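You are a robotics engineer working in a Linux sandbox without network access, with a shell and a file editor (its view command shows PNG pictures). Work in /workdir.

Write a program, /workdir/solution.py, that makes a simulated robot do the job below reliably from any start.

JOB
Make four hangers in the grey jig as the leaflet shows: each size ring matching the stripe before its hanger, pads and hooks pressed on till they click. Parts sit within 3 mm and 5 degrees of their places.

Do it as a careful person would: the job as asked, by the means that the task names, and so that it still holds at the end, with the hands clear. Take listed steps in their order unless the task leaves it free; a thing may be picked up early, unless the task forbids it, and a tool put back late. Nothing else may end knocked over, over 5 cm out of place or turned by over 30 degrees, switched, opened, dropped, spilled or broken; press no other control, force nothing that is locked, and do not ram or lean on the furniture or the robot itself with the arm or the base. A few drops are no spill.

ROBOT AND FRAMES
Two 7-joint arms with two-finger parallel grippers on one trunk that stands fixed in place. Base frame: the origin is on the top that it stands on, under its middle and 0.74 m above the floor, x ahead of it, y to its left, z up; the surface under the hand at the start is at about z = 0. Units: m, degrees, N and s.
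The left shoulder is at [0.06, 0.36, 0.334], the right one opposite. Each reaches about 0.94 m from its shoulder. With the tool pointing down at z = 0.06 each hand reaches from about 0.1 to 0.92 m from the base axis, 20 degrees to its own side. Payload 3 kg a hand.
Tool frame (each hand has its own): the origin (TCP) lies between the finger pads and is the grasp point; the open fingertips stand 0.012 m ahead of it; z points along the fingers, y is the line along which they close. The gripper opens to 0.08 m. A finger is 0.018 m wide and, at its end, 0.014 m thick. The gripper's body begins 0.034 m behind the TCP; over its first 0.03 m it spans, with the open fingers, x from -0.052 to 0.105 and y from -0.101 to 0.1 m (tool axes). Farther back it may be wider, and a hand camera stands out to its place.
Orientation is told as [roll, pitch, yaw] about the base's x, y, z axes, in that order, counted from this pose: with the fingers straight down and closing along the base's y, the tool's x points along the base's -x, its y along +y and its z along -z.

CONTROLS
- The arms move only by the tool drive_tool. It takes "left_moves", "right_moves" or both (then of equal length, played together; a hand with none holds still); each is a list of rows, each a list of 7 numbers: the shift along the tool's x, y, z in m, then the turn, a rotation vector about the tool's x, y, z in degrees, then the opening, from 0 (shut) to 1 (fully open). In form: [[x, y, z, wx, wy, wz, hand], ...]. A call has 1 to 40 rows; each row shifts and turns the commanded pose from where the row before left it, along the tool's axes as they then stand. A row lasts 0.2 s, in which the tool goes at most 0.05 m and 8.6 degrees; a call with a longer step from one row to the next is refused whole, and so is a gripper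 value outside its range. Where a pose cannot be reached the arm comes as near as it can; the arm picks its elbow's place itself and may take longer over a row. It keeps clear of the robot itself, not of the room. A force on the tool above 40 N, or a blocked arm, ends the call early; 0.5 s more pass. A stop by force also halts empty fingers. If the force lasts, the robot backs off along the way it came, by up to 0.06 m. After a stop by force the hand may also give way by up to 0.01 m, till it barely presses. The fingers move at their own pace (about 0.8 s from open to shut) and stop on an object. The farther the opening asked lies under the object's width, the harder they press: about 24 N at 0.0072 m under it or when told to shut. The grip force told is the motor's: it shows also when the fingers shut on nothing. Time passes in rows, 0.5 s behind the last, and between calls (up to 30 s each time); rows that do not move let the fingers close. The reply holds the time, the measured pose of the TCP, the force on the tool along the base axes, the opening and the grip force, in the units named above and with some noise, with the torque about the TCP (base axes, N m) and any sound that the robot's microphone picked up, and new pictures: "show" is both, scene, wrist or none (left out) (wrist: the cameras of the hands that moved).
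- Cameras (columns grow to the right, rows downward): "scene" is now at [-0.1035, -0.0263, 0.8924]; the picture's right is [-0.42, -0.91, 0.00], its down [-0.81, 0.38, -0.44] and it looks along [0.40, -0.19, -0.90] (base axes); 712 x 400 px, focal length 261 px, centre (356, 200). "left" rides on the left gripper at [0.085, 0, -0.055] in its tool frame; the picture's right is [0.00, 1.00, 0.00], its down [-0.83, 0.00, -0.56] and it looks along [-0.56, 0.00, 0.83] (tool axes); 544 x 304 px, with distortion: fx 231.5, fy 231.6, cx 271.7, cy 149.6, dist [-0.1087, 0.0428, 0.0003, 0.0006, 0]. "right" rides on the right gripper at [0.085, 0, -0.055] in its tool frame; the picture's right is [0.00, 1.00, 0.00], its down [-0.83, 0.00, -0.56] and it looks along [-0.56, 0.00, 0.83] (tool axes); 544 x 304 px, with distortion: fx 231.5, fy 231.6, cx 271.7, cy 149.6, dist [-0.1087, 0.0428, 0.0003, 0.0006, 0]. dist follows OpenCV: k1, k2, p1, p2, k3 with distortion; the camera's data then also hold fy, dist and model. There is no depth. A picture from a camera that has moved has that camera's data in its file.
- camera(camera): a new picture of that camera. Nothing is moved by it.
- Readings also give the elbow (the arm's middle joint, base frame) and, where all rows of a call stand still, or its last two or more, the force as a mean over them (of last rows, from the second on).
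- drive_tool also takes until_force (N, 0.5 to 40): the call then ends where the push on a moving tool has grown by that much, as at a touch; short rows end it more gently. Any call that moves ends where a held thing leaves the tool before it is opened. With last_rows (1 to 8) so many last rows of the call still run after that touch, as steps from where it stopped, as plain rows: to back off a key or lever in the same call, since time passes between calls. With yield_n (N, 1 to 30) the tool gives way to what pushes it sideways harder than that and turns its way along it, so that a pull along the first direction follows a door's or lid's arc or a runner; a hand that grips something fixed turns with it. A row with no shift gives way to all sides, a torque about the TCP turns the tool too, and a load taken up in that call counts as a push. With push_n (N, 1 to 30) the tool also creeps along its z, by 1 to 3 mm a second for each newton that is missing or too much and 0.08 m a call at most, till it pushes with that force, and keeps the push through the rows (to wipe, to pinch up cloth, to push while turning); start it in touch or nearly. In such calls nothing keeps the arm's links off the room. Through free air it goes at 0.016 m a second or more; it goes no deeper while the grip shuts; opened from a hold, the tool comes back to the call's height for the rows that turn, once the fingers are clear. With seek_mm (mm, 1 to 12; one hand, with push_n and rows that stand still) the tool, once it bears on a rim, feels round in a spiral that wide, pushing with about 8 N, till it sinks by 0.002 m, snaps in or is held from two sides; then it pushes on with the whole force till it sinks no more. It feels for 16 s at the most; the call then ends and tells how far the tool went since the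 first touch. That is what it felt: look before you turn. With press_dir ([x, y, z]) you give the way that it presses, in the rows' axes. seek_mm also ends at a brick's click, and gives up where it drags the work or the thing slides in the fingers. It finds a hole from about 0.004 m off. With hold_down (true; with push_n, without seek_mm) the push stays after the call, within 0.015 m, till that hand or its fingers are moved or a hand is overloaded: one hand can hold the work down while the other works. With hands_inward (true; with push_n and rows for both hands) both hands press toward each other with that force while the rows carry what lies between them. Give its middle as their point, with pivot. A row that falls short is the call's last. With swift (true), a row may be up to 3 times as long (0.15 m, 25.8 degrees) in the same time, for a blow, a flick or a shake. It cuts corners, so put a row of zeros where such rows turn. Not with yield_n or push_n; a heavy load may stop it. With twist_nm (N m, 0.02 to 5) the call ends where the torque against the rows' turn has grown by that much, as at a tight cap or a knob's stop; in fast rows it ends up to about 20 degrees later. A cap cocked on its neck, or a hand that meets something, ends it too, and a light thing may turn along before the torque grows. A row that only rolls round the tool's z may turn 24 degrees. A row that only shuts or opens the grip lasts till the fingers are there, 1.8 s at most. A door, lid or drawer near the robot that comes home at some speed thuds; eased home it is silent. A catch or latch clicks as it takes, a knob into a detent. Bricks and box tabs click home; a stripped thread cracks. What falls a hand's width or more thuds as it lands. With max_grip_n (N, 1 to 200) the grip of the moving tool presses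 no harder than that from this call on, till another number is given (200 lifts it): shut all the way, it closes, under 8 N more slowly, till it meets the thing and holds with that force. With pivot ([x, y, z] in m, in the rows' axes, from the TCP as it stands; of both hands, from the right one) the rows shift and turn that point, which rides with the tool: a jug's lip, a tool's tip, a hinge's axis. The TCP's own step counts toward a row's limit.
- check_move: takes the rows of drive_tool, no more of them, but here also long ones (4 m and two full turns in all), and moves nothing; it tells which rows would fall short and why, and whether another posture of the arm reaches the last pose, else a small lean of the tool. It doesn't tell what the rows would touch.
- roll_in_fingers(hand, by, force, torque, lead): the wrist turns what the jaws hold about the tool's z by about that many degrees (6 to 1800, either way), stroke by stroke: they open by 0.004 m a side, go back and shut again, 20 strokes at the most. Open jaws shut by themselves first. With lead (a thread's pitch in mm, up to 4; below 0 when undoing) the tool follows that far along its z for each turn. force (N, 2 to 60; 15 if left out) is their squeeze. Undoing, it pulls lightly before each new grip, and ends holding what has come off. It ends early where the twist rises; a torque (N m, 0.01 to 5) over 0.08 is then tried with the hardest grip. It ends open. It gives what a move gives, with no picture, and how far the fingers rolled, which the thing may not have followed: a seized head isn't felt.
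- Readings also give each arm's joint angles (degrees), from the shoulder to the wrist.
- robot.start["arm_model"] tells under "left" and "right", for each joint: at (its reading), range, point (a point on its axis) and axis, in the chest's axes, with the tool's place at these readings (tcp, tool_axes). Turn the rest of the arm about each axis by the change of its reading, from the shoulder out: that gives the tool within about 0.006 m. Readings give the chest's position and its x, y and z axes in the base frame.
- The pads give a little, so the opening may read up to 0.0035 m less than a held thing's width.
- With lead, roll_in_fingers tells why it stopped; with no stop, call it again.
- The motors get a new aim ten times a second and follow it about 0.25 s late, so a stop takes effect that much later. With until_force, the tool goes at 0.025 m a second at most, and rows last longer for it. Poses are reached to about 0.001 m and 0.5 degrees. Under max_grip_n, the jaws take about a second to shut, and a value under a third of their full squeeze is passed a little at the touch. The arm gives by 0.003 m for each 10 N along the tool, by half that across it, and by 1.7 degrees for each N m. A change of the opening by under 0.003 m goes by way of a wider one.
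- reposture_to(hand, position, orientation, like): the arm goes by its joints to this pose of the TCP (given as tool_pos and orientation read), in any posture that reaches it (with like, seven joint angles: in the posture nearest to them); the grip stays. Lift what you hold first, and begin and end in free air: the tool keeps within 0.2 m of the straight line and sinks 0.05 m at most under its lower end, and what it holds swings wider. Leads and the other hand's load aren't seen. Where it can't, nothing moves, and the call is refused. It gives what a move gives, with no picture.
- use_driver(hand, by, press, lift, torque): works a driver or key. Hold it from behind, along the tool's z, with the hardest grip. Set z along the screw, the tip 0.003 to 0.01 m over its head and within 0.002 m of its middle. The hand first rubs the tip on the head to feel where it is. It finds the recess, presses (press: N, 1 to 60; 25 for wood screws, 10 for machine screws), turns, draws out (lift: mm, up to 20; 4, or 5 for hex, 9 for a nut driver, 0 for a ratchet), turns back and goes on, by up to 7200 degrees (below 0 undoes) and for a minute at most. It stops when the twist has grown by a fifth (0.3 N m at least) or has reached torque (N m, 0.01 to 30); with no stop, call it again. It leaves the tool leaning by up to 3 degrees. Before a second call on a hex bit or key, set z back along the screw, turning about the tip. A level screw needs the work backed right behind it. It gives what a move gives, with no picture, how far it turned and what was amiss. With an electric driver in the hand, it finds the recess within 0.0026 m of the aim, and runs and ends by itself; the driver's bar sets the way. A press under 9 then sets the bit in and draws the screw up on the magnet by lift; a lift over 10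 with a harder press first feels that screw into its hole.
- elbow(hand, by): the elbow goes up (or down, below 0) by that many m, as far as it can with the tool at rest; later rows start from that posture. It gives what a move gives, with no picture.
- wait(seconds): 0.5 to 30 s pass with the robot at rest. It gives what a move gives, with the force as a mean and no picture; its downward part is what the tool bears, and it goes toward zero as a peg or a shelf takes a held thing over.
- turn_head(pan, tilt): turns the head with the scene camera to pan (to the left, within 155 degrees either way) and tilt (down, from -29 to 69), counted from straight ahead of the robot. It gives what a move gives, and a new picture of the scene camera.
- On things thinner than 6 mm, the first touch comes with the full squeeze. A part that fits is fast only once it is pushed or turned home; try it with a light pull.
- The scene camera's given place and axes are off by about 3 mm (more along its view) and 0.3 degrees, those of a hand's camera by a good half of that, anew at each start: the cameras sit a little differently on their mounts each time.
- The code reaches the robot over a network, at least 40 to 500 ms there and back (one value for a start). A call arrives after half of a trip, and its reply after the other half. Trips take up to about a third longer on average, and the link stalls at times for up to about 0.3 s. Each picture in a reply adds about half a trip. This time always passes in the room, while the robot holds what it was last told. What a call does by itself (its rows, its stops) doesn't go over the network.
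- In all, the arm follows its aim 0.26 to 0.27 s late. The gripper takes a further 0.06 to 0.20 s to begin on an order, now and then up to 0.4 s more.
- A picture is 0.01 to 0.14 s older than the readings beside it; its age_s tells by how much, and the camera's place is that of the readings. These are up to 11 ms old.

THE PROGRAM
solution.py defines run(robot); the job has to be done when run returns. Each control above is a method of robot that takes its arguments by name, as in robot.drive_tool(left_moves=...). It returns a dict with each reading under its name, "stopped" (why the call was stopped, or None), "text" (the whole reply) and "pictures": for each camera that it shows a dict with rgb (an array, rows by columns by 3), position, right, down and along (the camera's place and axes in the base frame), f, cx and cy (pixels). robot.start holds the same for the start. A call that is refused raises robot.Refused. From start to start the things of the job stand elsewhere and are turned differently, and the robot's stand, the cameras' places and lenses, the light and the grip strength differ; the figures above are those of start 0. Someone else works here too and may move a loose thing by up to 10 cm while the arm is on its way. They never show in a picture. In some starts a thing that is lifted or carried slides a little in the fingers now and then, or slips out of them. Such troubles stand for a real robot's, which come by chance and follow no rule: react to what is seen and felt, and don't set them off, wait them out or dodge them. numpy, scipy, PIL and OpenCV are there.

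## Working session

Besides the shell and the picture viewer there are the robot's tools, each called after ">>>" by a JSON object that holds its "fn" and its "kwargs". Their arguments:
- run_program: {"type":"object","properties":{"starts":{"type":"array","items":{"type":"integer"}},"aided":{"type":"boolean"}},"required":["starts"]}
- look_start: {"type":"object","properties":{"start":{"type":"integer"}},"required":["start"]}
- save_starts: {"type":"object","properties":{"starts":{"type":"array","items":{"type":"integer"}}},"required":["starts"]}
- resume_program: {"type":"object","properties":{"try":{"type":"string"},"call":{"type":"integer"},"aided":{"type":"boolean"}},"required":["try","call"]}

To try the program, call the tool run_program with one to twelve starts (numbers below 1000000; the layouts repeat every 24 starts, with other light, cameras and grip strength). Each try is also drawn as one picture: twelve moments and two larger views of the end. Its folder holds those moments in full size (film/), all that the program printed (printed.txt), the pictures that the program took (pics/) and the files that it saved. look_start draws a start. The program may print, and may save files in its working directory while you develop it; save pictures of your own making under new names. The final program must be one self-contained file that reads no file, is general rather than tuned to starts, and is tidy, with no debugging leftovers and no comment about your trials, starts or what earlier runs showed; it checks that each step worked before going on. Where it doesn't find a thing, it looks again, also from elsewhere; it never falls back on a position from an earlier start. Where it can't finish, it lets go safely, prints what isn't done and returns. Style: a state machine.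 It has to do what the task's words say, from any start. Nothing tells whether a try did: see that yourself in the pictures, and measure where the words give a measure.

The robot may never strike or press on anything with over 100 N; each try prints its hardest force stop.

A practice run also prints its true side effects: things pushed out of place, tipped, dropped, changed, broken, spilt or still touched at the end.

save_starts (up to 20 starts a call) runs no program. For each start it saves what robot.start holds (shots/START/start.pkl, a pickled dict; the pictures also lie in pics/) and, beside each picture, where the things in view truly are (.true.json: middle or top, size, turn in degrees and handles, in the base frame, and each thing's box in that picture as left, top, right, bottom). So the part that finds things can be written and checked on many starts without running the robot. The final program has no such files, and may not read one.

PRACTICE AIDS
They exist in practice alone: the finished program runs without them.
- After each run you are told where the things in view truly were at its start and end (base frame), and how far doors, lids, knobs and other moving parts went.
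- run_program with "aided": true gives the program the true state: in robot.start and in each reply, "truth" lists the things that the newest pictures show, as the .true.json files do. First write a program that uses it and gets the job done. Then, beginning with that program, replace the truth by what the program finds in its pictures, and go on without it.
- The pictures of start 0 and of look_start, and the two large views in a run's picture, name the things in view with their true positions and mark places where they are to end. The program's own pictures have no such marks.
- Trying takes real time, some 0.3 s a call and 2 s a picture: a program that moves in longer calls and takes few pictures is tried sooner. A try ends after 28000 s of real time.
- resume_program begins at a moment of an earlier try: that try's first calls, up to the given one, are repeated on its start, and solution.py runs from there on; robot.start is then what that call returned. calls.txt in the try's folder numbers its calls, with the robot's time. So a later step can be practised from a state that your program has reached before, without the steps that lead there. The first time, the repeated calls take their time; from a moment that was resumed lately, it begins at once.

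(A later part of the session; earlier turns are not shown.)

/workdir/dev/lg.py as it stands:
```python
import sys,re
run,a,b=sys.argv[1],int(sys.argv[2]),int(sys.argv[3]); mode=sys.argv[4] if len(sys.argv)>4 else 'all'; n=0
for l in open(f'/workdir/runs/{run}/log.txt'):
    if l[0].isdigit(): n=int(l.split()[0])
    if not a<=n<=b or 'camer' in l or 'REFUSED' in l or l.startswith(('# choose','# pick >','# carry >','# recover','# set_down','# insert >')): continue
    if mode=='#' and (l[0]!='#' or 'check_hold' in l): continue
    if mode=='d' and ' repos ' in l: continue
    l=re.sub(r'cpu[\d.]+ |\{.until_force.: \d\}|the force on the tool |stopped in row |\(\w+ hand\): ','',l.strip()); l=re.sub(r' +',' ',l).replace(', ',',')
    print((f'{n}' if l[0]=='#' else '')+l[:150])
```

```bash
cd /workdir/dev && python lg.py 035_start95 250 400 all | cut -c1-170
```

```text
251 drive r 456.7 [0.3616,-0.1571,0.0692] [0.1,12.4,-90.3] [0.5,-0.4,-0.9] 0.0204
252 drive r 460.0 [0.3621,-0.1579,0.0465] [-0.2,12.1,-89.9] [-2.9,1.1,0.0] 0.0204 14 changed by as much as was asked; the commanded pose now {'heard':
253 drive r {'max_grip_n': 200} 461.0 [0.3628,-0.1583,0.0475] [-0.2,12.1,-89.9] [1.0,0.0,0.1] 0.0365
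254 drive r 462.4 [0.3631,-0.1589,0.1004] [0.2,12.0,-89.9] [-1.0,-0.9,0.7] 0.0365
254# release > choose pad[ 0.363 -0.159 0.038] yaw90 tilt0 c0.61 TRUE d[ 1.2 -2.6 35.5] yaw-90 tilt0
255 repos r 464.7 [0.3026,-0.4172,0.142] [-12.2,29.5,-91.6] [-0.2,0.0,0.3] 0.0365 off2 [-19,-15,-6,167,24,55,45]
256 repos r 466.8 [0.2417,-0.6755,0.0847] [0.2,55.0,-90.1] [-0.1,0.0,0.6] 0.0365 off1 [-54,28,-15,125,23,83,5]
258 repos r 468.8 [0.2423,-0.6138,0.1122] [-0.2,17.0,-89.9] [0.0,0.1,1.1] 0.0365 off1 [-46,-5,-12,162,13,38,21]
259# inspect > plan pad[ 0.242 -0.604 0.008] yaw-114 tilt0 c0.60 TRUE d[158.4 37.3 0.5] yaw1 tilt0
259# plan > pick pad[ 0.242 -0.604 0.008] yaw-114 tilt0 c0.60 right w21 open37 roughFalse lean[12,12] -> pad of hanger 3 [0.307 0.041 0.03 ]
260 repos r 471.1 [0.2416,-0.6046,0.1003] [-0.2,11.8,-113.6] [-0.1,0.3,0.4] 0.0365 off2 [-61,-6,7,168,25,26,36]
261 drive r {'max_grip_n': 200} 471.9 [0.2416,-0.6046,0.1003] [-0.2,11.8,-113.4] [-0.8,-0.2,0.2] 0.0365
262 check r
263 drive r 475.2 [0.2424,-0.604,0.0519] [0.1,12.0,-113.6] [0.9,0.2,0.2] 0.0365
265 drive r 478.0 [0.2424,-0.6047,0.0147] [0.1,12.0,-113.6] [-0.6,-0.6,0.0] 0.0365
266 drive r {'max_grip_n': 200} 479.2 [0.2424,-0.6049,0.0147] [0.0,12.5,-113.6] [-0.1,-0.3,-0.1] 0.0
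267 drive r {'max_grip_n': 200} 480.5 [0.2424,-0.6048,0.0146] [0.0,12.5,-113.6] [-1.2,-0.5,0.0] 0.037
267# TROUBLE pick the fingers did not close on the pad as planned pad[ 0.242 -0.604 0.008] yaw-114 tilt0 c0.60 TRUE d[158.4 37.3 0.5] yaw1 tilt0
268 drive r 482.1 [0.241,-0.6038,0.1] [0.1,11.8,-113.7] [0.9,-0.3,-0.4] 0.037
269 repos r 484.0 [0.2063,-0.6654,0.0848] [0.1,55.0,-119.9] [-0.1,0.5,0.3] 0.037 off3 [-90,21,9,138,30,71,16]
271 repos r 487.1 [0.3034,-0.5685,0.0843] [0.2,54.8,30.3] [-0.4,-0.2,-0.5] 0.037 off0 [-19,16,-2,147,-44,66,-15]
273 repos r 489.1 [0.2496,-0.609,0.112] [0.2,16.9,-30.2] [0.3,0.4,-0.6] 0.037 off3 [-36,-4,-15,161,-11,40,-12]
275 repos r 491.5 [0.3032,-0.6397,0.0846] [-0.3,54.8,-30.2] [-0.6,0.4,0.1] 0.037 off0 [-31,29,-12,123,-6,82,-11]
276# TROUBLE inspect no pad is to be seen where it was pad[ 0.242 -0.604 0.008] yaw-114 tilt0 c0.60 TRUE d[158.4 37.3 0.5] yaw1 tilt0
277 repos r 494.3 [0.3819,-0.5554,0.1099] [-0.2,-0.1,-30.1] [0.0,0.5,-0.5] 0.037 off4 [-12,0,-20,161,-1,20,0]
279 repos r 497.5 [0.4113,-0.5481,0.11] [-0.1,-0.1,-119.9] [-0.7,0.1,-0.3] 0.037 off9 [-8,3,-19,156,2,21,90]
280# inspect > plan pad[ 0.401 -0.566 0.008] yaw-179 tilt0 c0.60 TRUE d[-0.5 -1.2 0.5] yaw1 tilt0
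280# plan > pick pad[ 0.401 -0.566 0.008] yaw-179 tilt0 c0.60 right w21 open37 roughFalse lean[0,0] -> pad of hanger 3 [0.307 0.041 0.03 ]
281 repos r 502.4 [0.4009,-0.566,0.099] [0.1,0.2,0.6] [-0.1,-0.6,0.0] 0.037 off6 [-49,5,16,156,-4,19,-29]
282 drive r {'max_grip_n': 200} 503.2 [0.4009,-0.5659,0.099] [0.0,0.2,0.6] [-0.1,-1.1,-0.3] 0.037
283 check r
284 drive r 506.6 [0.4012,-0.5656,0.0489] [-0.1,-0.2,0.6] [-0.3,-0.5,0.4] 0.037
286 drive r 509.3 [0.4005,-0.5669,0.0142] [-0.1,-0.2,0.6] [-0.2,-0.2,0.2] 0.037
287 drive r {'max_grip_n': 200} 510.6 [0.4005,-0.5668,0.0141] [-0.1,-0.2,0.6] [-0.7,0.3,0.3] 0.0201
288 drive r 512.8 [0.3999,-0.5662,0.0498] [0.0,0.2,0.1] [-0.2,0.8,-1.1] 0.0201
289 drive r 514.0 [0.4026,-0.5663,0.0988] [0.0,0.2,0.7] [-0.4,-0.3,-0.4] 0.0201
289# lift > carry pad[ 0.401 -0.566 0.008] yaw-179 tilt0 c0.60
290 repos r 517.4 [0.3595,-0.256,0.2135] [1.2,-0.4,135.7] [0.5,-0.3,0.0] 0.0201 off3 [-6,-33,29,167,21,46,-132]
291 repos r 519.1 [0.3333,-0.1076,0.2058] [6.7,-2.5,-157.2] [0.2,0.2,-0.2] 0.0201 off1 [12,-19,34,156,7,45,-164]
292 repos r 521.0 [0.3068,0.0407,0.0991] [0.2,0.0,-90.1] [-0.7,0.1,-0.2] 0.0201 off1 [15,18,40,142,-26,26,-193]
292# check_hold > None pad[0.307 0.041 0.094] yaw90 tilt0 c0.60 TRUE d[ 55.2 0.3 -54.5] yaw-90 tilt0
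293 check r
294 drive r 523.1 [0.3063,0.0413,0.0791] [-0.2,0.0,-89.9] [-0.1,0.2,-0.1] 0.0201
294# check_hold > None pad[0.306 0.041 0.074] yaw90 tilt0 c0.60 TRUE d[ 55.7 -0.3 -34.5] yaw-90 tilt0
296 drive r 524.5 [0.3073,0.0395,0.0678] [-0.2,0.0,-89.9] [0.4,-0.4,-0.6] 0.0201
297 drive r 527.2 [0.3064,0.0416,0.0522] [0.2,-0.6,-89.9] [-0.4,-0.8,0.3] 0.0201 10 changed by as much as was asked; the commanded pose now
298 drive r {'seek_mm': 4,'push_n': 10} 529.6 [0.3062,0.0407,0.0443] [0.1,-0.2,-89.8] [-0.1,-1.0,1.9] 0.0201 3 it sank and bears again,or is held from
299 drive r {'max_grip_n': 200} 530.6 [0.3061,0.0407,0.0443] [0.1,-0.2,-89.8] [-1.1,-0.2,0.4] 0.0363
300 drive r 532.0 [0.307,0.0409,0.0985] [0.1,-0.2,-89.8] [0.9,0.2,0.2] 0.0363
300# release > choose pad[0.307 0.041 0.038] yaw90 tilt0 c0.60 TRUE d[-0.7 1.5 35.5] yaw-90 tilt0
301 repos r 533.4 [0.3083,0.0409,0.1484] [0.1,-0.2,-89.8] [0.7,0.0,-0.4] 0.0363 off0 [7,9,50,143,-14,32,-202]
302 repos r 536.3 [0.4324,-0.236,0.1389] [3.1,0.1,135.7] [0.5,0.6,0.0] 0.0363 off8 [-8,-3,27,156,0,30,-117]
303 repos r 539.2 [0.4459,-0.5389,0.1097] [0.0,0.2,-0.1] [-0.7,-0.5,0.7] 0.0363 off1 [-14,6,-10,152,2,23,-26]
305 repos r 541.9 [0.463,-0.5308,0.1119] [-0.1,17.1,120.1] [0.0,0.5,0.2] 0.0363 off2 [-16,7,-12,153,-53,10,-96]
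306# inspect > plan pad[ 0.466 -0.539 0.009] yaw-45 tilt0 c0.55 TRUE d[ 0.9 -0.4 0.5] yaw135 tilt0
306# plan > pick pad[ 0.466 -0.539 0.009] yaw-45 tilt0 c0.55 right w44 open60 roughTrue lean[12,12] -> STAGE [ 0.34 -0.469 0.008]
307 repos r 573.7 [0.3695,-0.5323,0.1043] [-10.7,1.3,62.7] [0.4,1.8,-0.2] 0.0363 off7 [-33,-1,0,170,-16,1,-80]
308 repos r 575.5 [0.4665,-0.5384,0.1002] [0.0,-12.1,5.0] [0.7,0.9,-0.2] 0.0363 off1 [-52,10,28,154,11,6,-41]
309 drive r {'max_grip_n': 200} 576.7 [0.4664,-0.5384,0.1001] [-0.1,-12.1,5.1] [-0.2,-0.8,-0.4] 0.0603
310 check r
311 drive r 580.1 [0.4654,-0.5391,0.0516] [0.0,-12.1,5.6] [-1.3,0.6,0.6] 0.0603
313 drive r 582.9 [0.4661,-0.5377,0.0163] [0.0,-12.0,5.1] [0.3,-0.3,0.3] 0.0603
314 drive r {'max_grip_n': 6} 585.1 [0.466,-0.5377,0.0162] [0.0,-12.0,5.1] [-0.2,0.2,-0.1] 0.0432
315 drive r 587.1 [0.4663,-0.5386,0.0502] [0.0,-12.0,5.1] [-0.5,-0.2,-0.5] 0.0432
316 drive r 588.3 [0.4661,-0.5386,0.1019] [0.0,-11.7,5.6] [-0.3,-0.8,0.1] 0.0432
316# lift > carry pad[ 0.466 -0.539 0.009] yaw-45 tilt0 c0.55
317 repos r 591.6 [0.3402,-0.4695,0.1004] [0.3,-12.0,94.8] [-0.2,-0.4,-0.1] 0.0432 off1 [-48,-7,28,168,32,27,-145]
317# check_hold > None pad[ 0.34 -0.47 0.093] yaw45 tilt0 c0.55 TRUE d[112.8 65.5 -78.7] yaw165 tilt14
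318 check r
319 drive r 594.5 [0.3399,-0.4695,0.059] [0.0,-12.0,95.0] [-0.2,-0.4,-0.2] 0.0432
319# check_hold > None pad[ 0.34 -0.47 0.051] yaw45 tilt0 c0.55 TRUE d[113.1 65.5 -37.3] yaw165 tilt14
320 drive r 596.4 [0.3404,-0.4695,0.0315] [0.0,-12.0,95.0] [-0.7,0.7,0.6] 0.0432
321 drive r 599.7 [0.3406,-0.4696,0.024] [0.0,-12.0,95.0] [0.7,-0.7,0.3] 0.0432 14 changed by as much as was asked; the commanded pose now
322 drive r {'max_grip_n': 200} 600.9 [0.3406,-0.4696,0.024] [0.0,-12.0,95.0] [-0.9,-0.4,0.5] 0.0602
323 drive r 602.5 [0.3397,-0.4685,0.1019] [0.0,-12.0,95.0] [0.2,-0.6,0.1] 0.0602
323# release > choose pad[ 0.341 -0.47 0.016] yaw45 tilt0 c0.55 TRUE d[112.4 65.6 -2.5] yaw165 tilt14
324 repos r 604.9 [0.3582,-0.4388,0.1468] [27.5,4.5,80.9] [-0.9,0.3,-0.4] 0.0602 off0 [-9,-5,-3,154,-7,59,-87]
325 repos r 607.3 [0.376,-0.4088,0.0925] [0.1,54.9,60.0] [0.7,-0.4,-0.5] 0.0602 off2 [31,16,-20,147,-37,65,-19]
327 repos r 610.9 [0.3056,-0.5308,0.0928] [0.1,55.1,-120.1] [0.5,0.0,-0.4] 0.0602 off3 [-60,10,2,156,54,63,15]
328# inspect > plan pad[ 0.341 -0.468 0.016] yaw48 tilt0 c0.52 TRUE d[ 0.4 -0.5 0.5] yaw-134 tilt0
328# plan > pick pad[ 0.341 -0.468 0.016] yaw48 tilt0 c0.52 right w21 open37 roughFalse lean[12,12] -> pad of hanger 3 [ 0.307 -0.159 0.03 ]
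329 repos r 614.9 [0.341,-0.4682,0.1009] [-0.3,12.1,48.0] [-1.0,0.6,0.5] 0.0602 off1 [-5,-7,-17,169,-33,26,-39]
330 drive r {'max_grip_n': 200} 616.0 [0.3408,-0.4684,0.1008] [-0.2,12.1,47.9] [0.1,-1.1,-0.1] 0.0365
331 check r
332 drive r 618.9 [0.3402,-0.4681,0.0588] [0.1,11.8,47.9] [0.1,0.5,-0.2] 0.0365
334 drive r 621.6 [0.342,-0.4685,0.0236] [0.1,11.8,48.5] [-0.3,0.5,0.1] 0.0365
335 drive r {'max_grip_n': 200} 622.7 [0.3419,-0.4685,0.0235] [-0.1,12.2,48.4] [1.2,-0.1,0.1] 0.0208
336 drive r 624.9 [0.3396,-0.4689,0.0594] [0.1,11.8,47.9] [-0.1,0.6,0.4] 0.0208
337 drive r 626.1 [0.3404,-0.4672,0.1018] [0.3,12.4,48.0] [-0.1,1.3,-0.9] 0.0208
337# lift > carry pad[ 0.341 -0.468 0.016] yaw48 tilt0 c0.52
338 repos r 627.8 [0.3067,-0.1593,0.1007] [0.0,12.1,89.9] [0.1,0.5,0.0] 0.0208 off1 [28,-4,13,165,-18,28,-33]
338# check_hold > None pad[ 0.307 -0.16 0.094] yaw90 tilt0 c0.52 TRUE d[ 55.3 1.1 -54.7] yaw-90 tilt0
339 check r
340 drive r 629.9 [0.3077,-0.1599,0.0807] [0.0,11.9,90.1] [-0.2,-0.5,-0.5] 0.0208
340# check_hold > None pad[ 0.308 -0.161 0.074] yaw90 tilt0 c0.52 TRUE d[ 54.3 1.7 -34.7] yaw-90 tilt0
342 drive r 631.3 [0.3067,-0.1583,0.0689] [0.0,11.9,90.1] [0.3,-0.2,-1.2] 0.0208
343 drive r 634.4 [0.3064,-0.1592,0.049] [0.1,12.5,90.1] [-0.1,1.6,1.0] 0.0208 13 changed by as much as was asked; the commanded pose now
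344 drive r {'seek_mm': 4,'push_n': 10} 637.1 [0.3058,-0.1581,0.0455] [-0.1,11.8,90.1] [1.2,-0.2,-0.2] 0.0208 3 it sank and bears again,or is held fro
345 drive r {'max_grip_n': 200} 638.1 [0.3057,-0.1582,0.0454] [-0.1,11.8,90.1] [0.3,-0.4,0.3] 0.0362
346 drive r 639.5 [0.3063,-0.1592,0.1011] [-0.1,11.8,90.1] [-0.5,0.6,-0.3] 0.0362
346# release > choose pad[ 0.307 -0.159 0.038] yaw90 tilt0 c0.52 TRUE d[ 1.2 -1.5 35.5] yaw-90 tilt0
347 repos r 641.2 [0.3615,-0.3082,0.126] [4.4,30.4,76.9] [0.6,0.0,0.4] 0.0362 off7 [15,-4,5,159,-29,51,-32]
348 repos r 642.9 [0.3641,-0.5065,0.0847] [0.2,55.0,60.1] [-0.9,0.1,-0.4] 0.0362 off1 [15,15,-19,150,-52,59,-19]
350 repos r 646.5 [0.3286,-0.5893,0.1097] [0.0,-0.2,90.2] [0.2,-0.2,0.1] 0.0362 off3 [-27,-3,-14,164,-2,19,-129]
351# inspect > plan pad[ 0.328 -0.567 0.008] yaw57 tilt0 c0.54 TRUE d[125.4 163.4 5.5] yaw165 tilt14
351# plan > pick pad[ 0.328 -0.567 0.008] yaw57 tilt0 c0.54 right w21 open37 roughFalse lean[0,0] -> pad of hanger 4 [0.251 0.041 0.03 ]
352 repos r 648.9 [0.328,-0.5672,0.0986] [0.1,0.0,56.8] [-0.1,0.4,-0.6] 0.0362 off11 [-27,-3,-11,167,-2,16,-93]
353 drive r {'max_grip_n': 200} 649.7 [0.3278,-0.5672,0.0989] [0.1,0.0,56.9] [0.4,0.3,-0.1] 0.0362
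354 check r
355 drive r 653.0 [0.3279,-0.5673,0.0492] [0.0,0.0,56.9] [0.4,0.5,-0.4] 0.0362
357 drive r 655.8 [0.3273,-0.5676,0.014] [0.1,0.0,57.0] [-0.6,0.5,0.2] 0.0362
358 drive r {'max_grip_n': 200} 657.0 [0.3273,-0.5676,0.0139] [0.1,0.0,56.4] [1.6,-0.6,0.0] 0.0201
359 drive r 659.2 [0.3283,-0.5681,0.05] [0.0,0.0,57.0] [-1.4,0.1,0.7] 0.0201
360 drive r 660.5 [0.327,-0.5671,0.0988] [-0.1,0.1,56.9] [0.8,0.0,-0.4] 0.0201
360# lift > carry pad[ 0.328 -0.567 0.008] yaw57 tilt0 c0.54
361 repos r 664.0 [0.2513,0.0408,0.1496] [-0.1,-0.1,-90.3] [0.5,-0.4,-0.7] 0.0201 off8 [26,2,38,148,-3,30,-203]
362 repos r 665.2 [0.2511,0.0406,0.099] [0.0,0.1,-89.7] [0.4,0.4,0.2] 0.0201 off0 [24,13,37,148,-20,23,-192]
362# check_hold > None pad[0.251 0.04 0.094] yaw-90 tilt0 c0.54 TRUE d[ 54.9 0.8 -54.6] yaw-90 tilt0
363 check r
364 drive r 667.3 [0.2506,0.0414,0.0794] [0.0,0.0,-90.3] [0.5,0.2,-0.6] 0.0201
364# check_hold > None pad[0.251 0.041 0.074] yaw-90 tilt0 c0.54 TRUE d[ 55.4 -0. -35. ] yaw-90 tilt0
366 drive r 668.7 [0.2507,0.0402,0.0674] [0.0,0.0,-89.8] [-1.0,0.6,0.0] 0.0201
367 drive r 672.1 [0.2503,0.0411,0.0443] [0.0,0.0,-90.2] [-0.3,2.4,-0.1] 0.0201 14 changed by as much as was asked; the commanded pose now {'heard': '
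368 drive r {'max_grip_n': 200} 673.2 [0.2502,0.0402,0.0443] [0.0,0.0,-90.2] [0.2,-0.1,-0.6] 0.0361
369 drive r 674.7 [0.2501,0.0412,0.0993] [-0.1,0.0,-89.8] [0.1,-0.8,-0.3] 0.0361
369# release > choose pad[0.251 0.041 0.038] yaw-90 tilt0 c0.54 TRUE d[55.3 0.5 0.5] yaw-90 tilt0
370 repos r 677.2 [0.4336,-0.1526,0.2214] [0.7,-1.6,-134.5] [0.3,-0.5,0.4] 0.0361 off1 [4,-11,26,148,6,44,-200]
371 repos r 679.0 [0.4734,-0.4024,0.1157] [-0.4,-0.1,179.7] [0.1,-0.3,-0.2] 0.0361 off1 [-15,4,8,153,0,23,-185]
373 repos r 682.0 [0.4525,-0.4236,0.116] [-0.2,-0.2,89.8] [0.4,-0.1,0.7] 0.0361 off5 [-12,1,3,157,0,22,-99]
375 repos r 687.1 [0.4307,-0.4045,0.1153] [0.1,-0.2,-0.1] [-0.1,0.0,0.4] 0.0361 off0 [-11,-2,4,161,1,20,-7]
376# inspect > plan pad[ 0.453 -0.403 0.013] yaw164 tilt13 c0.48 TRUE d[ 0.4 -0.8 0.6] yaw165 tilt14
376# plan > pick pad[ 0.453 -0.403 0.013] yaw164 tilt13 c0.48 right w27 open43 roughTrue lean[24,25] -> STAGE [ 0.299 -0.571 0.005]
377 repos r 698.6 [0.453,-0.4032,0.1168] [-0.2,23.9,174.3] [0.2,0.7,-0.2] 0.0361 off2 [-63,10,42,150,-125,0,-72]
378 drive r {'max_grip_n': 200} 699.6 [0.4532,-0.403,0.117] [-0.2,24.0,174.4] [0.2,0.2,0.3] 0.0433
379 check r
380 drive r 703.5 [0.4531,-0.4033,0.0514] [0.1,24.0,174.3] [0.2,0.9,-0.5] 0.0433
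382 drive r 706.3 [0.4524,-0.4037,0.0174] [0.1,24.0,174.3] [0.3,-0.3,0.0] 0.0433
383 drive r {'max_grip_n': 6} 710.5 [0.4523,-0.4036,0.0173] [0.1,24.0,174.3] [-0.3,0.3,-0.1] 0.0206
384 drive r 712.5 [0.4519,-0.4025,0.0524] [0.1,24.0,174.3] [0.3,-0.3,1.1] 0.0206
385 drive r 714.0 [0.4536,-0.4042,0.1166] [-0.4,24.1,174.1] [0.2,-0.5,1.0] 0.0206
385# lift > carry pad[ 0.453 -0.403 0.013] yaw164 tilt13 c0.48
386 repos r 718.3 [0.314,-0.563,0.1148] [-10.7,1.1,16.6] [-0.2,0.2,0.0] 0.0206 off0 [-14,-9,-34,170,-53,13,-13]
387 repos r 720.4 [0.2855,-0.5916,0.1083] [0.5,4.0,-60.3] [-0.8,0.6,0.1] 0.0206 off1 [-36,-6,-11,168,0,23,13]
388 repos r 722.5 [0.2958,-0.5714,0.101] [-0.1,22.9,-128.5] [-0.8,0.5,-0.4] 0.0002 stopped the held thing left the tool; the commanded pose is now the
388# TROUBLE carry stopped the held thing left the tool; the commanded pose is now the measured one pad[ 0.453 -0.403 0.013] yaw164 tilt13 c0.48 TRUE d[ 
389 wait r {'seconds': 2} 725.1 [0.296,-0.5713,0.1015] [0.1,22.8,-128.5] [0.4,-0.5,-0.1] 0.0002
390 drive r {'max_grip_n': 200} 726.5 [0.296,-0.5713,0.1014] [0.1,22.9,-128.5] [-0.4,-0.2,-0.2] 0.0429
391 repos r 728.2 [0.2645,-0.6303,0.089] [0.2,55.2,-119.8] [0.9,-0.6,-0.8] 0.0429 off3 [-84,18,12,143,38,67,18]
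393 repos r 731.5 [0.3355,-0.508,0.0891] [0.1,55.1,60.2] [-0.1,0.3,0.0] 0.0429 off1 [-7,11,1,154,-58,62,-15]
395 repos r 736.5 [0.3191,-0.5803,0.114] [0.2,0.0,149.9] [-0.3,0.3,0.0] 0.0429 off3 [-17,-7,-26,167,-9,19,-184]
397 repos r 741.7 [0.3078,-0.5739,0.1158] [0.2,17.0,-29.7] [-0.2,-0.2,-0.9] 0.0429 off10 [-43,-3,4,158,-4,42,-7]
398# TROUBLE inspect no pad is to be seen where it was pad[ 0.3 -0.569 0.013] yaw-145 tilt12 c0.48 TRUE d[ 5.9 410.5 26.1] yaw-90 tilt0
399 repos r 744.4 [0.2355,-0.4829,0.4382] [0.1,3.9,-35.1] [0.5,-0.3,0.3] 0.0429 off0 [-36,-62,0,150,0,96,0]
400 repos l 746.5 [0.3882,0.2993,0.4021] [5.7,10.1,-14.9] [-0.5,0.1,0.0] 0.0362 off0 [6,-35,7,140,-3,84,-4]
```

```bash
cd /workdir && cat src/i_parts.py
```

```text
# --------------------------------------------------------------------------------------------- finding the parts

PERHAPS, SURE = 0.28, 0.45
RING_TINTS = {"yellow": (55, 0.35, 9), "red": (0, 0.35, 12), "green": (122, 0.2, 30), "blue": (-140, 0.3, 25)}

# The point by which a small part shows on a map of the table, and its turns about x and y when it rests level or leans.
ANCHORS = {"pad": (0, 0, 0.009), "ring": (0, 0, 0.006), "hook": (0, 0, 0.011)}
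REST_TILTS = {"body": (0, 90, -90), "pad": (0, 0, 0, 90, -90, 180), "ring": (0, 180), "hook": (0, 96, -96)}
RESTS = {kind: [(tilt, 0) for tilt in tilts] for kind, tilts in REST_TILTS.items()}
LEANS = {"pad": [(0, 0), (0, 20), (22, 0), (45, 0), (0, 90)],
         "ring": [(20, 0), (35, 0), (60, 0), (90, 0)],
         "hook": [(side * tilt, twist) for side in (-1, 1) for tilt in (118, 103, 87, 75, 62, 48, 33, 15)
                  for twist in (0, 0, -20, 20, -42, 42, -65, 65)]}


def looks(view, kind, colour=""):
    """Two images for a kind of part: how much (0 to 1) each pixel has its tint, and a cue that falls across its outline."""
    if (kind, colour) not in view.memory:
        chroma = view.chroma
        strength, light = norm(chroma), np.log(view.smooth + 8).mean(2)
        if kind == "ring":
            tint = tinted(chroma, *RING_TINTS[colour])
            along, across = np.moveaxis(chroma @ turn(Z, RING_TINTS[colour][0])[:2, :2], -1, 0)
            cue = 0.3 * tint + 0.5 * np.maximum(along - abs(across), -0.4) - 0.3 * light
        elif kind == "body":
            tint = ramp(strength, 0.45, 0.25) * ramp(light - np.percentile(light, 80), -1.4, -0.7)
            cue = light - np.maximum(strength, 0.05)
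        else:
            shade = cv2.morphologyEx(light, cv2.MORPH_BLACKHAT, np.ones((45, 45), np.uint8))
            bluish = tinted(chroma, -140, 0.06, 35) * ramp(strength, 0.3, 0.22) * (kind == "pad")
            tint = np.maximum(bluish, ramp(shade, 0.3, 0.9) * ramp(strength, 0.45, 0.25) * (0.6 if kind == "pad" else 1))
            cue = 0.4 * bluish - 0.8 * np.maximum(chroma @ (0.77, 0.64), 0) - light
        view.memory[kind, colour] = [np.where(view.free, image, np.nan).astype(np.float32) for image in (tint, cue)]
    return view.memory[kind, colour]


@lru_cache(maxsize=None)
def outlines(kind, count=40):
    """For directions all round a part, evenly spaced points of its outline with their outward normals."""
    shape = SHAPES[kind]
    heights, angles = np.linspace(-0.995, 0.995, 200), np.arange(200) * np.pi * (3 - np.sqrt(5))
    radii = np.sqrt(1 - heights ** 2)
    directions = np.column_stack([radii * np.cos(angles), radii * np.sin(angles), heights])
    tables = []
    for direction in directions:
        rim = (shape.face_a @ direction > 0) != (shape.face_b @ direction > 0)
        across = np.cross(shape.tangent[rim], direction)
        normals = unit(across) * np.sign((across * (shape.face_a + shape.face_b)[rim]).sum(1))[:, None]
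        outside = np.isinf(shape.entry(10 * direction, shape.edge[rim] + 0.5 * MM * normals)[0])
        run = np.cumsum(norm(across) * shape.length[rim] * outside)
        chosen = np.searchsorted(run, (np.arange(count) + 0.5) / count * run[-1])
        tables.append((shape.edge[rim][chosen], normals[chosen]))
    return directions, np.array(tables, np.float32)


def outline_scores(kind, colour, frames, views, gap):
    """For many poses near one place, how clearly the cue falls across the part's outline in each view."""
    directions, tables = outlines(kind)
    middle = (frames[:, :3, :3] @ SHAPES[kind].middle + frames[:, :3, 3]).mean(0)
    scores = []
    for view in views:
        table = tables[(unit(view.eye - middle) @ frames[:, :3, :3] @ directions.T).argmax(1)]
        reach = np.float32(max(gap, 1.2 * norm(view.eye - middle) / view.focus[0]))
        points = np.concatenate([table[:, 0] - reach * table[:, 1], table[:, 0] + reach * table[:, 1]], axis=1)
        seen = (inverse(view.frame) @ frames).astype(np.float32)
        pixels = view.pixels(*np.moveaxis(seen[:, :3, :3] @ points.transpose(0, 2, 1) + seen[:, :3, 3:], 1, 0))
        inner, outer = np.split(sample(looks(view, kind, colour)[1], pixels), 2, axis=1)
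        falls = np.nan_to_num((inner - outer) / (abs(inner - outer) + 0.12))
        scores.append(np.maximum(falls, -0.3 * falls if kind == "pad" else -1).mean(1))
    return np.array(scores)


def scatter(frames, pivot, shift, turn_deg, random):
    """Shifts and turns frames at random about a point of their own."""
    moved = frames.copy()
    turns = Rotation.from_rotvec(random.normal(size=(len(frames), 3)) * np.radians(turn_deg)).as_matrix()
    moved[:, :3, :3] = turns @ frames[:, :3, :3]
    moved[:, :3, 3] += (frames - moved)[:, :3, :3] @ pivot + random.normal(size=(len(frames), 3)) * shift
    return moved


def likely_poses(kind, colour, place, views, floors, level):
    """A random search, from coarse to fine, for the poses near a place whose outline fits the pictures best."""
    random, shape = np.random.default_rng(0), SHAPES[kind]
    count = {"pad": 700, "ring": 300, "hook": 2500 if level else 12000}[kind]
    angles = np.column_stack([random.choice((RESTS if level else LEANS)[kind], count), random.uniform(0, 360, count)])
    frames = np.tile(np.eye(4), (count, 1, 1))
    frames[:, :3, :3] = Rotation.from_euler("xyz", angles, degrees=True).as_matrix()
    frames[:, :3, 3] = place - frames[:, :3, :3] @ ANCHORS[kind]
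    frames[:, 2, 3] = random.choice(floors, count) - (frames[:, 2, :3] @ shape.corners.T).min(1)
    shifts, turns = (X + Y, Z) if level else (X + Y + Z,) * 2
    frames = scatter(frames, shape.middle, 0.004 * shifts * (1, 1, 0.4), 0, random)
    scores = outline_scores(kind, colour, frames, views, 0.0028).mean(0)
    for keep, size in ((24, 2.5), (16, 2), (14, 1.5), (12, 1.1), (10, 0.8), (8, 0.5)):
        parents = frames[np.argsort(-scores)[:keep]]
        brood = scatter(np.repeat(parents, 25, 0), shape.middle, 0.7 * size * MM * shifts,
                        np.degrees(size * MM / min(shape.radius, 0.05)) * turns, random)
        brood[::25] = parents
        scores = outline_scores(kind, colour, brood, views, size * MM).mean(0).reshape(keep, 25)
        frames, scores = brood.reshape(keep, 25, 4, 4)[np.arange(keep), scores.argmax(1)], scores.max(1)
        if scores.max() < 0.22:
            return []
    return list(frames[np.argsort(-scores)[:2 if level else 6]])


def edge_nearness(view, reach):
    """How near (within a reach in px) each pixel is to an edge, more than is usual round it; stacked for 8 directions."""
    if reach not in view.memory:
        logs = np.log(cv2.GaussianBlur(view.rgb, (0, 0), 1) + 30)
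        dx, dy = cv2.Sobel(logs, -1, 1, 0), cv2.Sobel(logs, -1, 0, 1)
        plain = cv2.Canny(np.int16(1000 * dx), np.int16(1000 * dy), 100, 250, L2gradient=True) * view.free == 0
        doubled = np.arctan2(2 * (dx * dy).sum(2), (dx * dx - dy * dy).sum(2))
        distances = (cv2.distanceTransform(np.uint8(plain | (np.cos(doubled - k * np.pi / 4) < 0.85)), cv2.DIST_L2, 3)
                     for k in range(8))
        maps = (np.exp(-(distance / reach) ** 2) for distance in distances)
        view.memory[reach] = np.int16(1000 * np.vstack([(near - 0.7 * cv2.blur(near, (61, 61))) * view.free for near in maps]))
    return view.memory[reach]


def body_scores(frames, views, reach, count):
    """For many poses of a body, how well its outline runs along edges with something pale on their inner side."""
    directions, tables = outlines("body", count)
    scores = 0
    for view in views:
        seen, height = (inverse(view.frame) @ frames).astype(np.float32), len(view.rgb)
        table = tables[(np.einsum("ni,nij->nj", seen[:, :3, 3], seen[:, :3, :3]) @ np.float32(directions.T)).argmin(1)]
        points = np.concatenate([table[:, 0], table[:, 0] - 0.006 * table[:, 1]], axis=1)
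        pixels = view.pixels(*np.moveaxis(seen[:, :3, :3] @ points.transpose(0, 2, 1) + seen[:, :3, 3:], 1, 0))
        rim, inner = np.split(pixels, 2, axis=1)
        direction = np.round(np.arctan2(*(rim - inner).T[::-1]).T * 8 / np.pi) % 8
        rim[..., 1] = np.clip(rim[..., 1], 0, height - 1) + direction * height
        pale = np.nan_to_num(sample(looks(view, "body")[0], inner))
        scores += (sample(edge_nearness(view, reach), rim) * (0.2 + 0.8 * pale)).mean(1)
    return scores / len(views) / 1000


def likely_bodies(place, reach, views, known):
    """A random search, from coarse to fine, for the poses of a body that may have fallen anywhere round a place."""
    random, shape = np.random.default_rng(0), SHAPES["body"]
    frames = []
    for _ in range(20):
        angles = random.uniform((-125, 0, 0), (125, 0, 180), (10000, 3)) + random.normal(size=(10000, 3)) * 5 * Y
        batch = np.tile(np.eye(4), (10000, 1, 1))
        batch[:, :3, :3] = Rotation.from_euler("xyz", angles, degrees=True).as_matrix()
        batch[:, :3, 3] = place + random.uniform(-reach, reach, (10000, 3)) - batch[:, :3, :3] @ shape.middle
        batch[:, 2, 3] = random.uniform(0, 0.02, 10000) - (batch[:, 2, :3] @ shape.corners.T).min(1)
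        frames.extend(batch[np.argsort(-body_scores(batch, views, 9, 24))[:100]])
    frames = np.array(frames)
    scores = body_scores(frames, views, 9, 48)
    for keep, size in ((1200, 8), (600, 6), (300, 5), (150, 4), (80, 3), (60, 3), (40, 2), (30, 2)):
        marks = (frames[:, :3, :3] @ (PART_BALLS["body"][:, :3] - 0.005 * Z).T + frames[:, :3, 3:]).transpose(0, 2, 1)
        order = np.argsort(0.3 * sum((body.distance(marks) < 0.002).mean(1) for body in known) - scores)
        cells = np.hstack([marks[:, -1], marks[:, 0] + marks[:, -2], abs(marks[:, 0] - marks[:, -2])])[order] // 0.02
        parents = frames[order[np.sort(np.unique(cells, axis=0, return_index=True)[1])][:keep]]
        changes = scatter(np.tile(np.eye(4), (30 * len(parents), 1, 1)), 0.03 * Z, size * MM / 2,
                          size * np.array([0.86, 0.34, 0.34]), random)
        changes[::30] = np.eye(4)
        brood = np.repeat(parents, 30, 0) @ changes
        scores = body_scores(brood, views, size, 48).reshape(-1, 30)
        frames, scores = brood[30 * np.arange(len(parents)) + scores.argmax(1)], scores.max(1)
    return list(frames[np.argsort(-scores)[:10]])


def certainty(part, views, screens):
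    """How well (0 to 1) the pictures show such a part at its pose: its tint, and its edges in all directions."""
    found, weakest, tinged, total = 0.0, 0.0, 0.0, 20.0
    for view in views:
        edges = visible_edges(view, part, screens)
        if len(edges.points):
            tint, cue = looks(view, part.kind, part.colour)
            offsets, clear = find_edges(view, edges, 2)
            inner, outer = (edges.pixels + side * edges.normals for side in (-1.5, 1.5))
            mask = view.outline([part])
            on_outline = sample(mask, outer + edges.normals / 2) == 0
            falls = ramp(np.nan_to_num(sample(cue, inner) - sample(cue, outer)), -0.04, 0.1)
            lengths = edges.lengths * np.where(on_outline, 1, 0.7)
            borne_out = lengths * clear * np.exp(-(offsets / 1.6) ** 2) * np.where(on_outline, 0.5 + 0.5 * falls, 1)
            across = (edges.normals @ lathe([(1 / MM, 0)], 16)[:8, :2].T) ** 4
            found += borne_out.sum()
            weakest += lengths.sum() * (borne_out @ across / (lengths @ across + 1)).min()
            tinged += lengths.sum() * np.nan_to_num(tint[mask > 0]).mean()
            total += lengths.sum()
    return float(np.sqrt(found * weakest) / total * ramp(tinged / total, -0.05, 0.12))


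def ribbing(pad, views):
    """How strongly the pictures show ribs on the face that is taken for a pad's top; None if none sees that face."""
    face = to_world(pad.frame, box(np.arange(-18, 18, 0.5), range(-6, 7), (17.5,)))
    strengths = []
    for view in views:
        if angle_between(view.eye - pad.middle, pad.frame[:3, 2]) < 72 and view.shows(face).all():
            ribs = np.log(sample(view.rgb, view.project(face)).reshape(6, 2 * RIB_PITCH, -1).mean(2) + 8)
            waves = np.fft.rfft(ribs - np.linspace(0, 1, 2 * RIB_PITCH) * np.gradient(ribs.mean(1))[:, None])[:, 1:3]
            strengths.append(norm(np.median(np.hstack([waves.real, waves.imag]), 0)) / (2 * RIB_PITCH))
    return max(strengths, default=None)


def best_views(place, views, screens, count=4):
    """The nearest views, from different sides, that show a place."""
    marks = place + 0.01 * np.vstack([X, -X, Y, -Y, Z, 0 * Z])
    merits = {view: view.shows(marks, screens).mean() ** 2 / norm(view.eye - place) for view in views}
    chosen = []
    while len(chosen) < count and merits and max(merits.values()) > 0.8:
        best = max(merits, key=merits.get)
        chosen.append(best)
        merits = {view: merit * (0.6 + 0.4 * ramp(angle_between(view.eye - place, best.eye - place), 0, 30))
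                  for view, merit in merits.items() if view is not best}
    return chosen


def right_way_up(pad, views, screens):
    """A pad's outline is much the same on each of its four long faces; its channel and its ribs tell them apart."""
    def merit(guess):
        ribs = ribbing(guess, views)
        return (certainty(guess, views, screens) + 0.04 * (guess.tilt < 45)
                + (0 if ribs is None else np.interp(ribs, (0.003, 0.014, 0.03), (-0.04, 0.1, 0.2))))

    middle = pose(pad.shape.middle)
    return max((replace(pad, frame=pad.frame @ middle @ pose(axes=turn(X, roll)) @ inverse(middle))
                for roll in (0, 90, 180, 270)), key=merit)


def settled(part, world):
    """The part as it comes to rest when it is let go just above a level place."""
    up = max((part.frame[:3, :3] @ turn(X, tilt)[2] for tilt in REST_TILTS[part.kind]), key=lambda up: up[2])
    tipping = pose(part.middle, turn(unit(np.cross(up, Z)), angle_between(up, Z))) @ pose(-part.middle)
    part = replace(part, frame=tipping @ part.frame)
    return replace(part, frame=shifted(part.frame, (world.floor(part.middle[None])[0] - part.bottom) * Z))


def judge(part, views, world, level):
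    """Fits a guess to the pictures and rates it. It has to rest on something, and likelier does so level."""
    screens = world.screens(part.middle)
    fit(part, views, screens, reaches=(3, 2, 1.5, 1), **(ON_THE_LEVEL if level else {}))
    if not level:
        rest = settled(part, world)
        points, moved = (to_world(thing.frame, part.shape.points) for thing in (rest, part))
        feet = points[points[:, 2] < rest.bottom + 2 * MM]
        if (norm(points - moved).max() < 0.0045 and norm(spin_of(inverse(rest.frame) @ part.frame)) < 0.14
                and np.mean(abs(world.floor(feet) - rest.bottom) < MM) > 0.9):
            return judge(rest, views, world, level=True)
    roughly_known = (world.room + world.mounts) * (part.kind == "body")
    gap = min(max(part.gap(thing), 0 if thing in roughly_known else -1) for thing in world.near(part.middle, 0.2))
    part.certainty = certainty(part, views, screens) * float(ramp(abs(gap), 0.012, 0.002)) * (1 if level else 0.92)
    if not level:
        part.frame = shifted(part.frame, np.clip(-min(map(part.gap, world.supports)), 0, 0.003) * Z)
    return part


def seen_in_hand(part, tool, view, slides, swings):
    """A held part as the hand's camera shows it. It may have slid down and swung by about one of the given amounts."""
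    down = unit(tool[:3, 1] * tool[2, 1] - Z)
    about = pose(tool[:3, 3], np.column_stack([np.cross(tool[:3, 1], down), tool[:3, 1], down]))
    merits = {}
    for slide, swing in itertools.product(slides, swings):
        guess = replace(part, frame=about @ pose(slide * Z, turn(Y, swing)) @ inverse(about) @ part.frame)
        fit(guess, [view], reaches=(5, 3, 2, 1.5, 1), shift_mm=(0.5, 0.2, 0.5), turn_deg=(3, 2, 0.5), about=about)
        merits[guess] = edge_support(guess, [view], creases=True) - 0.04 * bool(slide) - 0.002 * abs(swing)
    return max(merits, key=merits.get)


def presence(part, views, world):
    """How well (0 to 1) the pictures show a part just where it is meant to be."""
    seen, screens = replace(part), world.screens(part.middle, part)
    fit(seen, views, screens, reaches=(2, 1.5, 1), shift_mm=0.5, turn_deg=0.5)
    return edge_support(seen, views, screens, creases=True) * (norm(seen.middle - part.middle) < 0.003)


def identify(kind, colour, place, views, world):
    """The parts of a kind that fit the pictures best near a place."""
    views = best_views(place, views, world.screens(place))
    floors = world.floor(place + 0.012 * np.array([X, Y, -X, -Y]))
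    parts = []
    for level in (True, False):
        if len(views) > 1 and not any(part.certainty > 0.72 for part in parts):
            parts += [judge(Thing(kind, SHAPES[kind], frame, colour=colour), views, world, level)
                      for frame in likely_poses(kind, colour, place, views[:3], floors, level)]
    return parts


def stray_bodies(views, world, low, high):
    """The bodies that fit the pictures best in a part of the table, apart from those that are known."""
    known = [part for part in world.parts if part.kind == "body"]
    middles = [np.linspace(a, b, 2 * int((b - a) / 0.245) + 3)[1::2] for a, b in zip(low, high)]
    parts = []
    for place in to_world(world.jig.frame, [(x, y, 0.03) for x, y in itertools.product(*middles)]):
        sights = best_views(place, views, [])
        if len(sights) > 1:
            parts += [judge(Thing("body", SHAPES["body"], frame), sights, world, level=False)
                      for frame in likely_bodies(place, 0.13, sights, known)]
    return [part for part in parts if part.certainty > 0.35]


def spots(kinds, views, world, low, high):
    """Places in a part of the table where two views agree that something has a part's tint, the clearest first."""
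    grids = np.array([to_world(world.jig.frame, ground_grid(low, high, z)) for z in (0.008, 0.014, 0.02, 0.027)])
    votes = {kind: [] for kind in kinds}
    for grid in grids:
        pixels = [view.project(grid) for view in views]
        for view, seen_at in zip(views, pixels):
            behind = view.eye + (grid - view.eye) * view.eye[2] / (view.eye[2] - grid[0, 0, 2])
            seen_at[world.overhang(behind, far_side=False) > -0.004] = -1
        for kind in kinds:
            maps = np.array([sample(looks(view, *kind)[0] + 1, seen_at) - 1 for view, seen_at in zip(views, pixels)])
            seen = maps >= 0
            maps[~seen] = 0
            agreed = np.sqrt(np.sort(maps, axis=0)[-2] * maps.sum(0) / np.maximum(seen.sum(0), 1))
            votes[kind].append(cv2.GaussianBlur(agreed, (0, 0), 1.6) - cv2.GaussianBlur(agreed, (0, 0), 6))
    found = []
    for kind, levels in votes.items():
        vote, level = np.max(levels, 0), np.argmax(levels, 0)
        peaks = np.nonzero((vote == cv2.dilate(vote, np.ones((7, 7), np.uint8))) & (vote > 0.16))
        found += [(vote[i, j], kind, grids[level[i, j], i, j]) for i, j in zip(*peaks)]
    return [(kind, place) for _, kind, place in sorted(found, key=lambda spot: -spot[0])
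            if min(mount.distance(place) for mount in world.mounts) > -0.005]


def admit(guesses, views, world, enough=PERHAPS):
    """Adds the surest guesses to the world, as far as the kit has such parts."""
    for guess in sorted(guesses, key=lambda part: -part.certainty):
        least = SURE if guess.kind != "body" and world.jig.distance(guess.middle) < 0.012 else enough
        if (guess.certainty > least and world.missing(guess.name) and world.overhang(guess.middle) < 0
                and not any(guess.overlaps(part) for part in world.parts)):
            if guess.kind == "pad":
                screens = world.screens(guess.middle)
                guess = right_way_up(guess, best_views(guess.middle, views, screens, 6), screens)
            world.parts.append(guess)


def update_parts(world, views, around=None, reach=0.12):
    """Replaces what is known of the loose parts, on the whole table or round a place, by what the views show."""
    low, high = TABLE_SPAN
    expected = [part for part in world.parts if not part.fitted]
    if around is None:
        expected += [Thing("body", SHAPES["body"], board.frame @ slot)
                     for board in world.boards if board.kind == "rack" for slot in RACK_SLOTS]
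    else:
        middle = to_local(world.jig.frame, around)[:2]
        low, high = np.maximum(low, middle - reach), np.minimum(high, middle + reach)
        expected = [part for part in expected if norm(part.middle - around) < reach]
    sights = {part: best_views(part.top, views, world.screens(part.middle, part)) for part in expected}
    in_sight = [part for part in expected if len(sights[part]) > 1]
    guesses = []
    for part in in_sight:
        others = world.without(*(known for known in world.parts if known.overlaps(part)))
        guesses += [judge(replace(part), sights[part], others, level) for level in {part.tilt < 0.1, False}]
        if part.kind == "hook" and part.certainty < 0.55:
            swung = (part.frame @ pose(0.05 * Z, turn(Y, swing)) @ pose(-0.05 * Z) for swing in (-20, -10, 10, 20))
            guesses += [judge(replace(part, frame=frame), sights[part], others, False) for frame in swung]
    world.parts = [part for part in world.parts if part not in in_sight]
    bodies = [guess for guess in guesses if guess.kind == "body"]
    admit(bodies, views, world, 0.22 if around is None else 0.42)
    if world.missing(("body", "")):
        admit(bodies + stray_bodies(views, world, low, high), views, world, 0.22)
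    for name, place in spots([name for name in KIT if name[0] in ANCHORS and world.missing(name)], views, world, low, high):
        if not any(part.distance(place) < 0.002 for part in world.parts + [g for g in guesses if g.certainty > 0.62]):
            guesses += identify(*name, place, views, world)
    admit(guesses, views, world)
```

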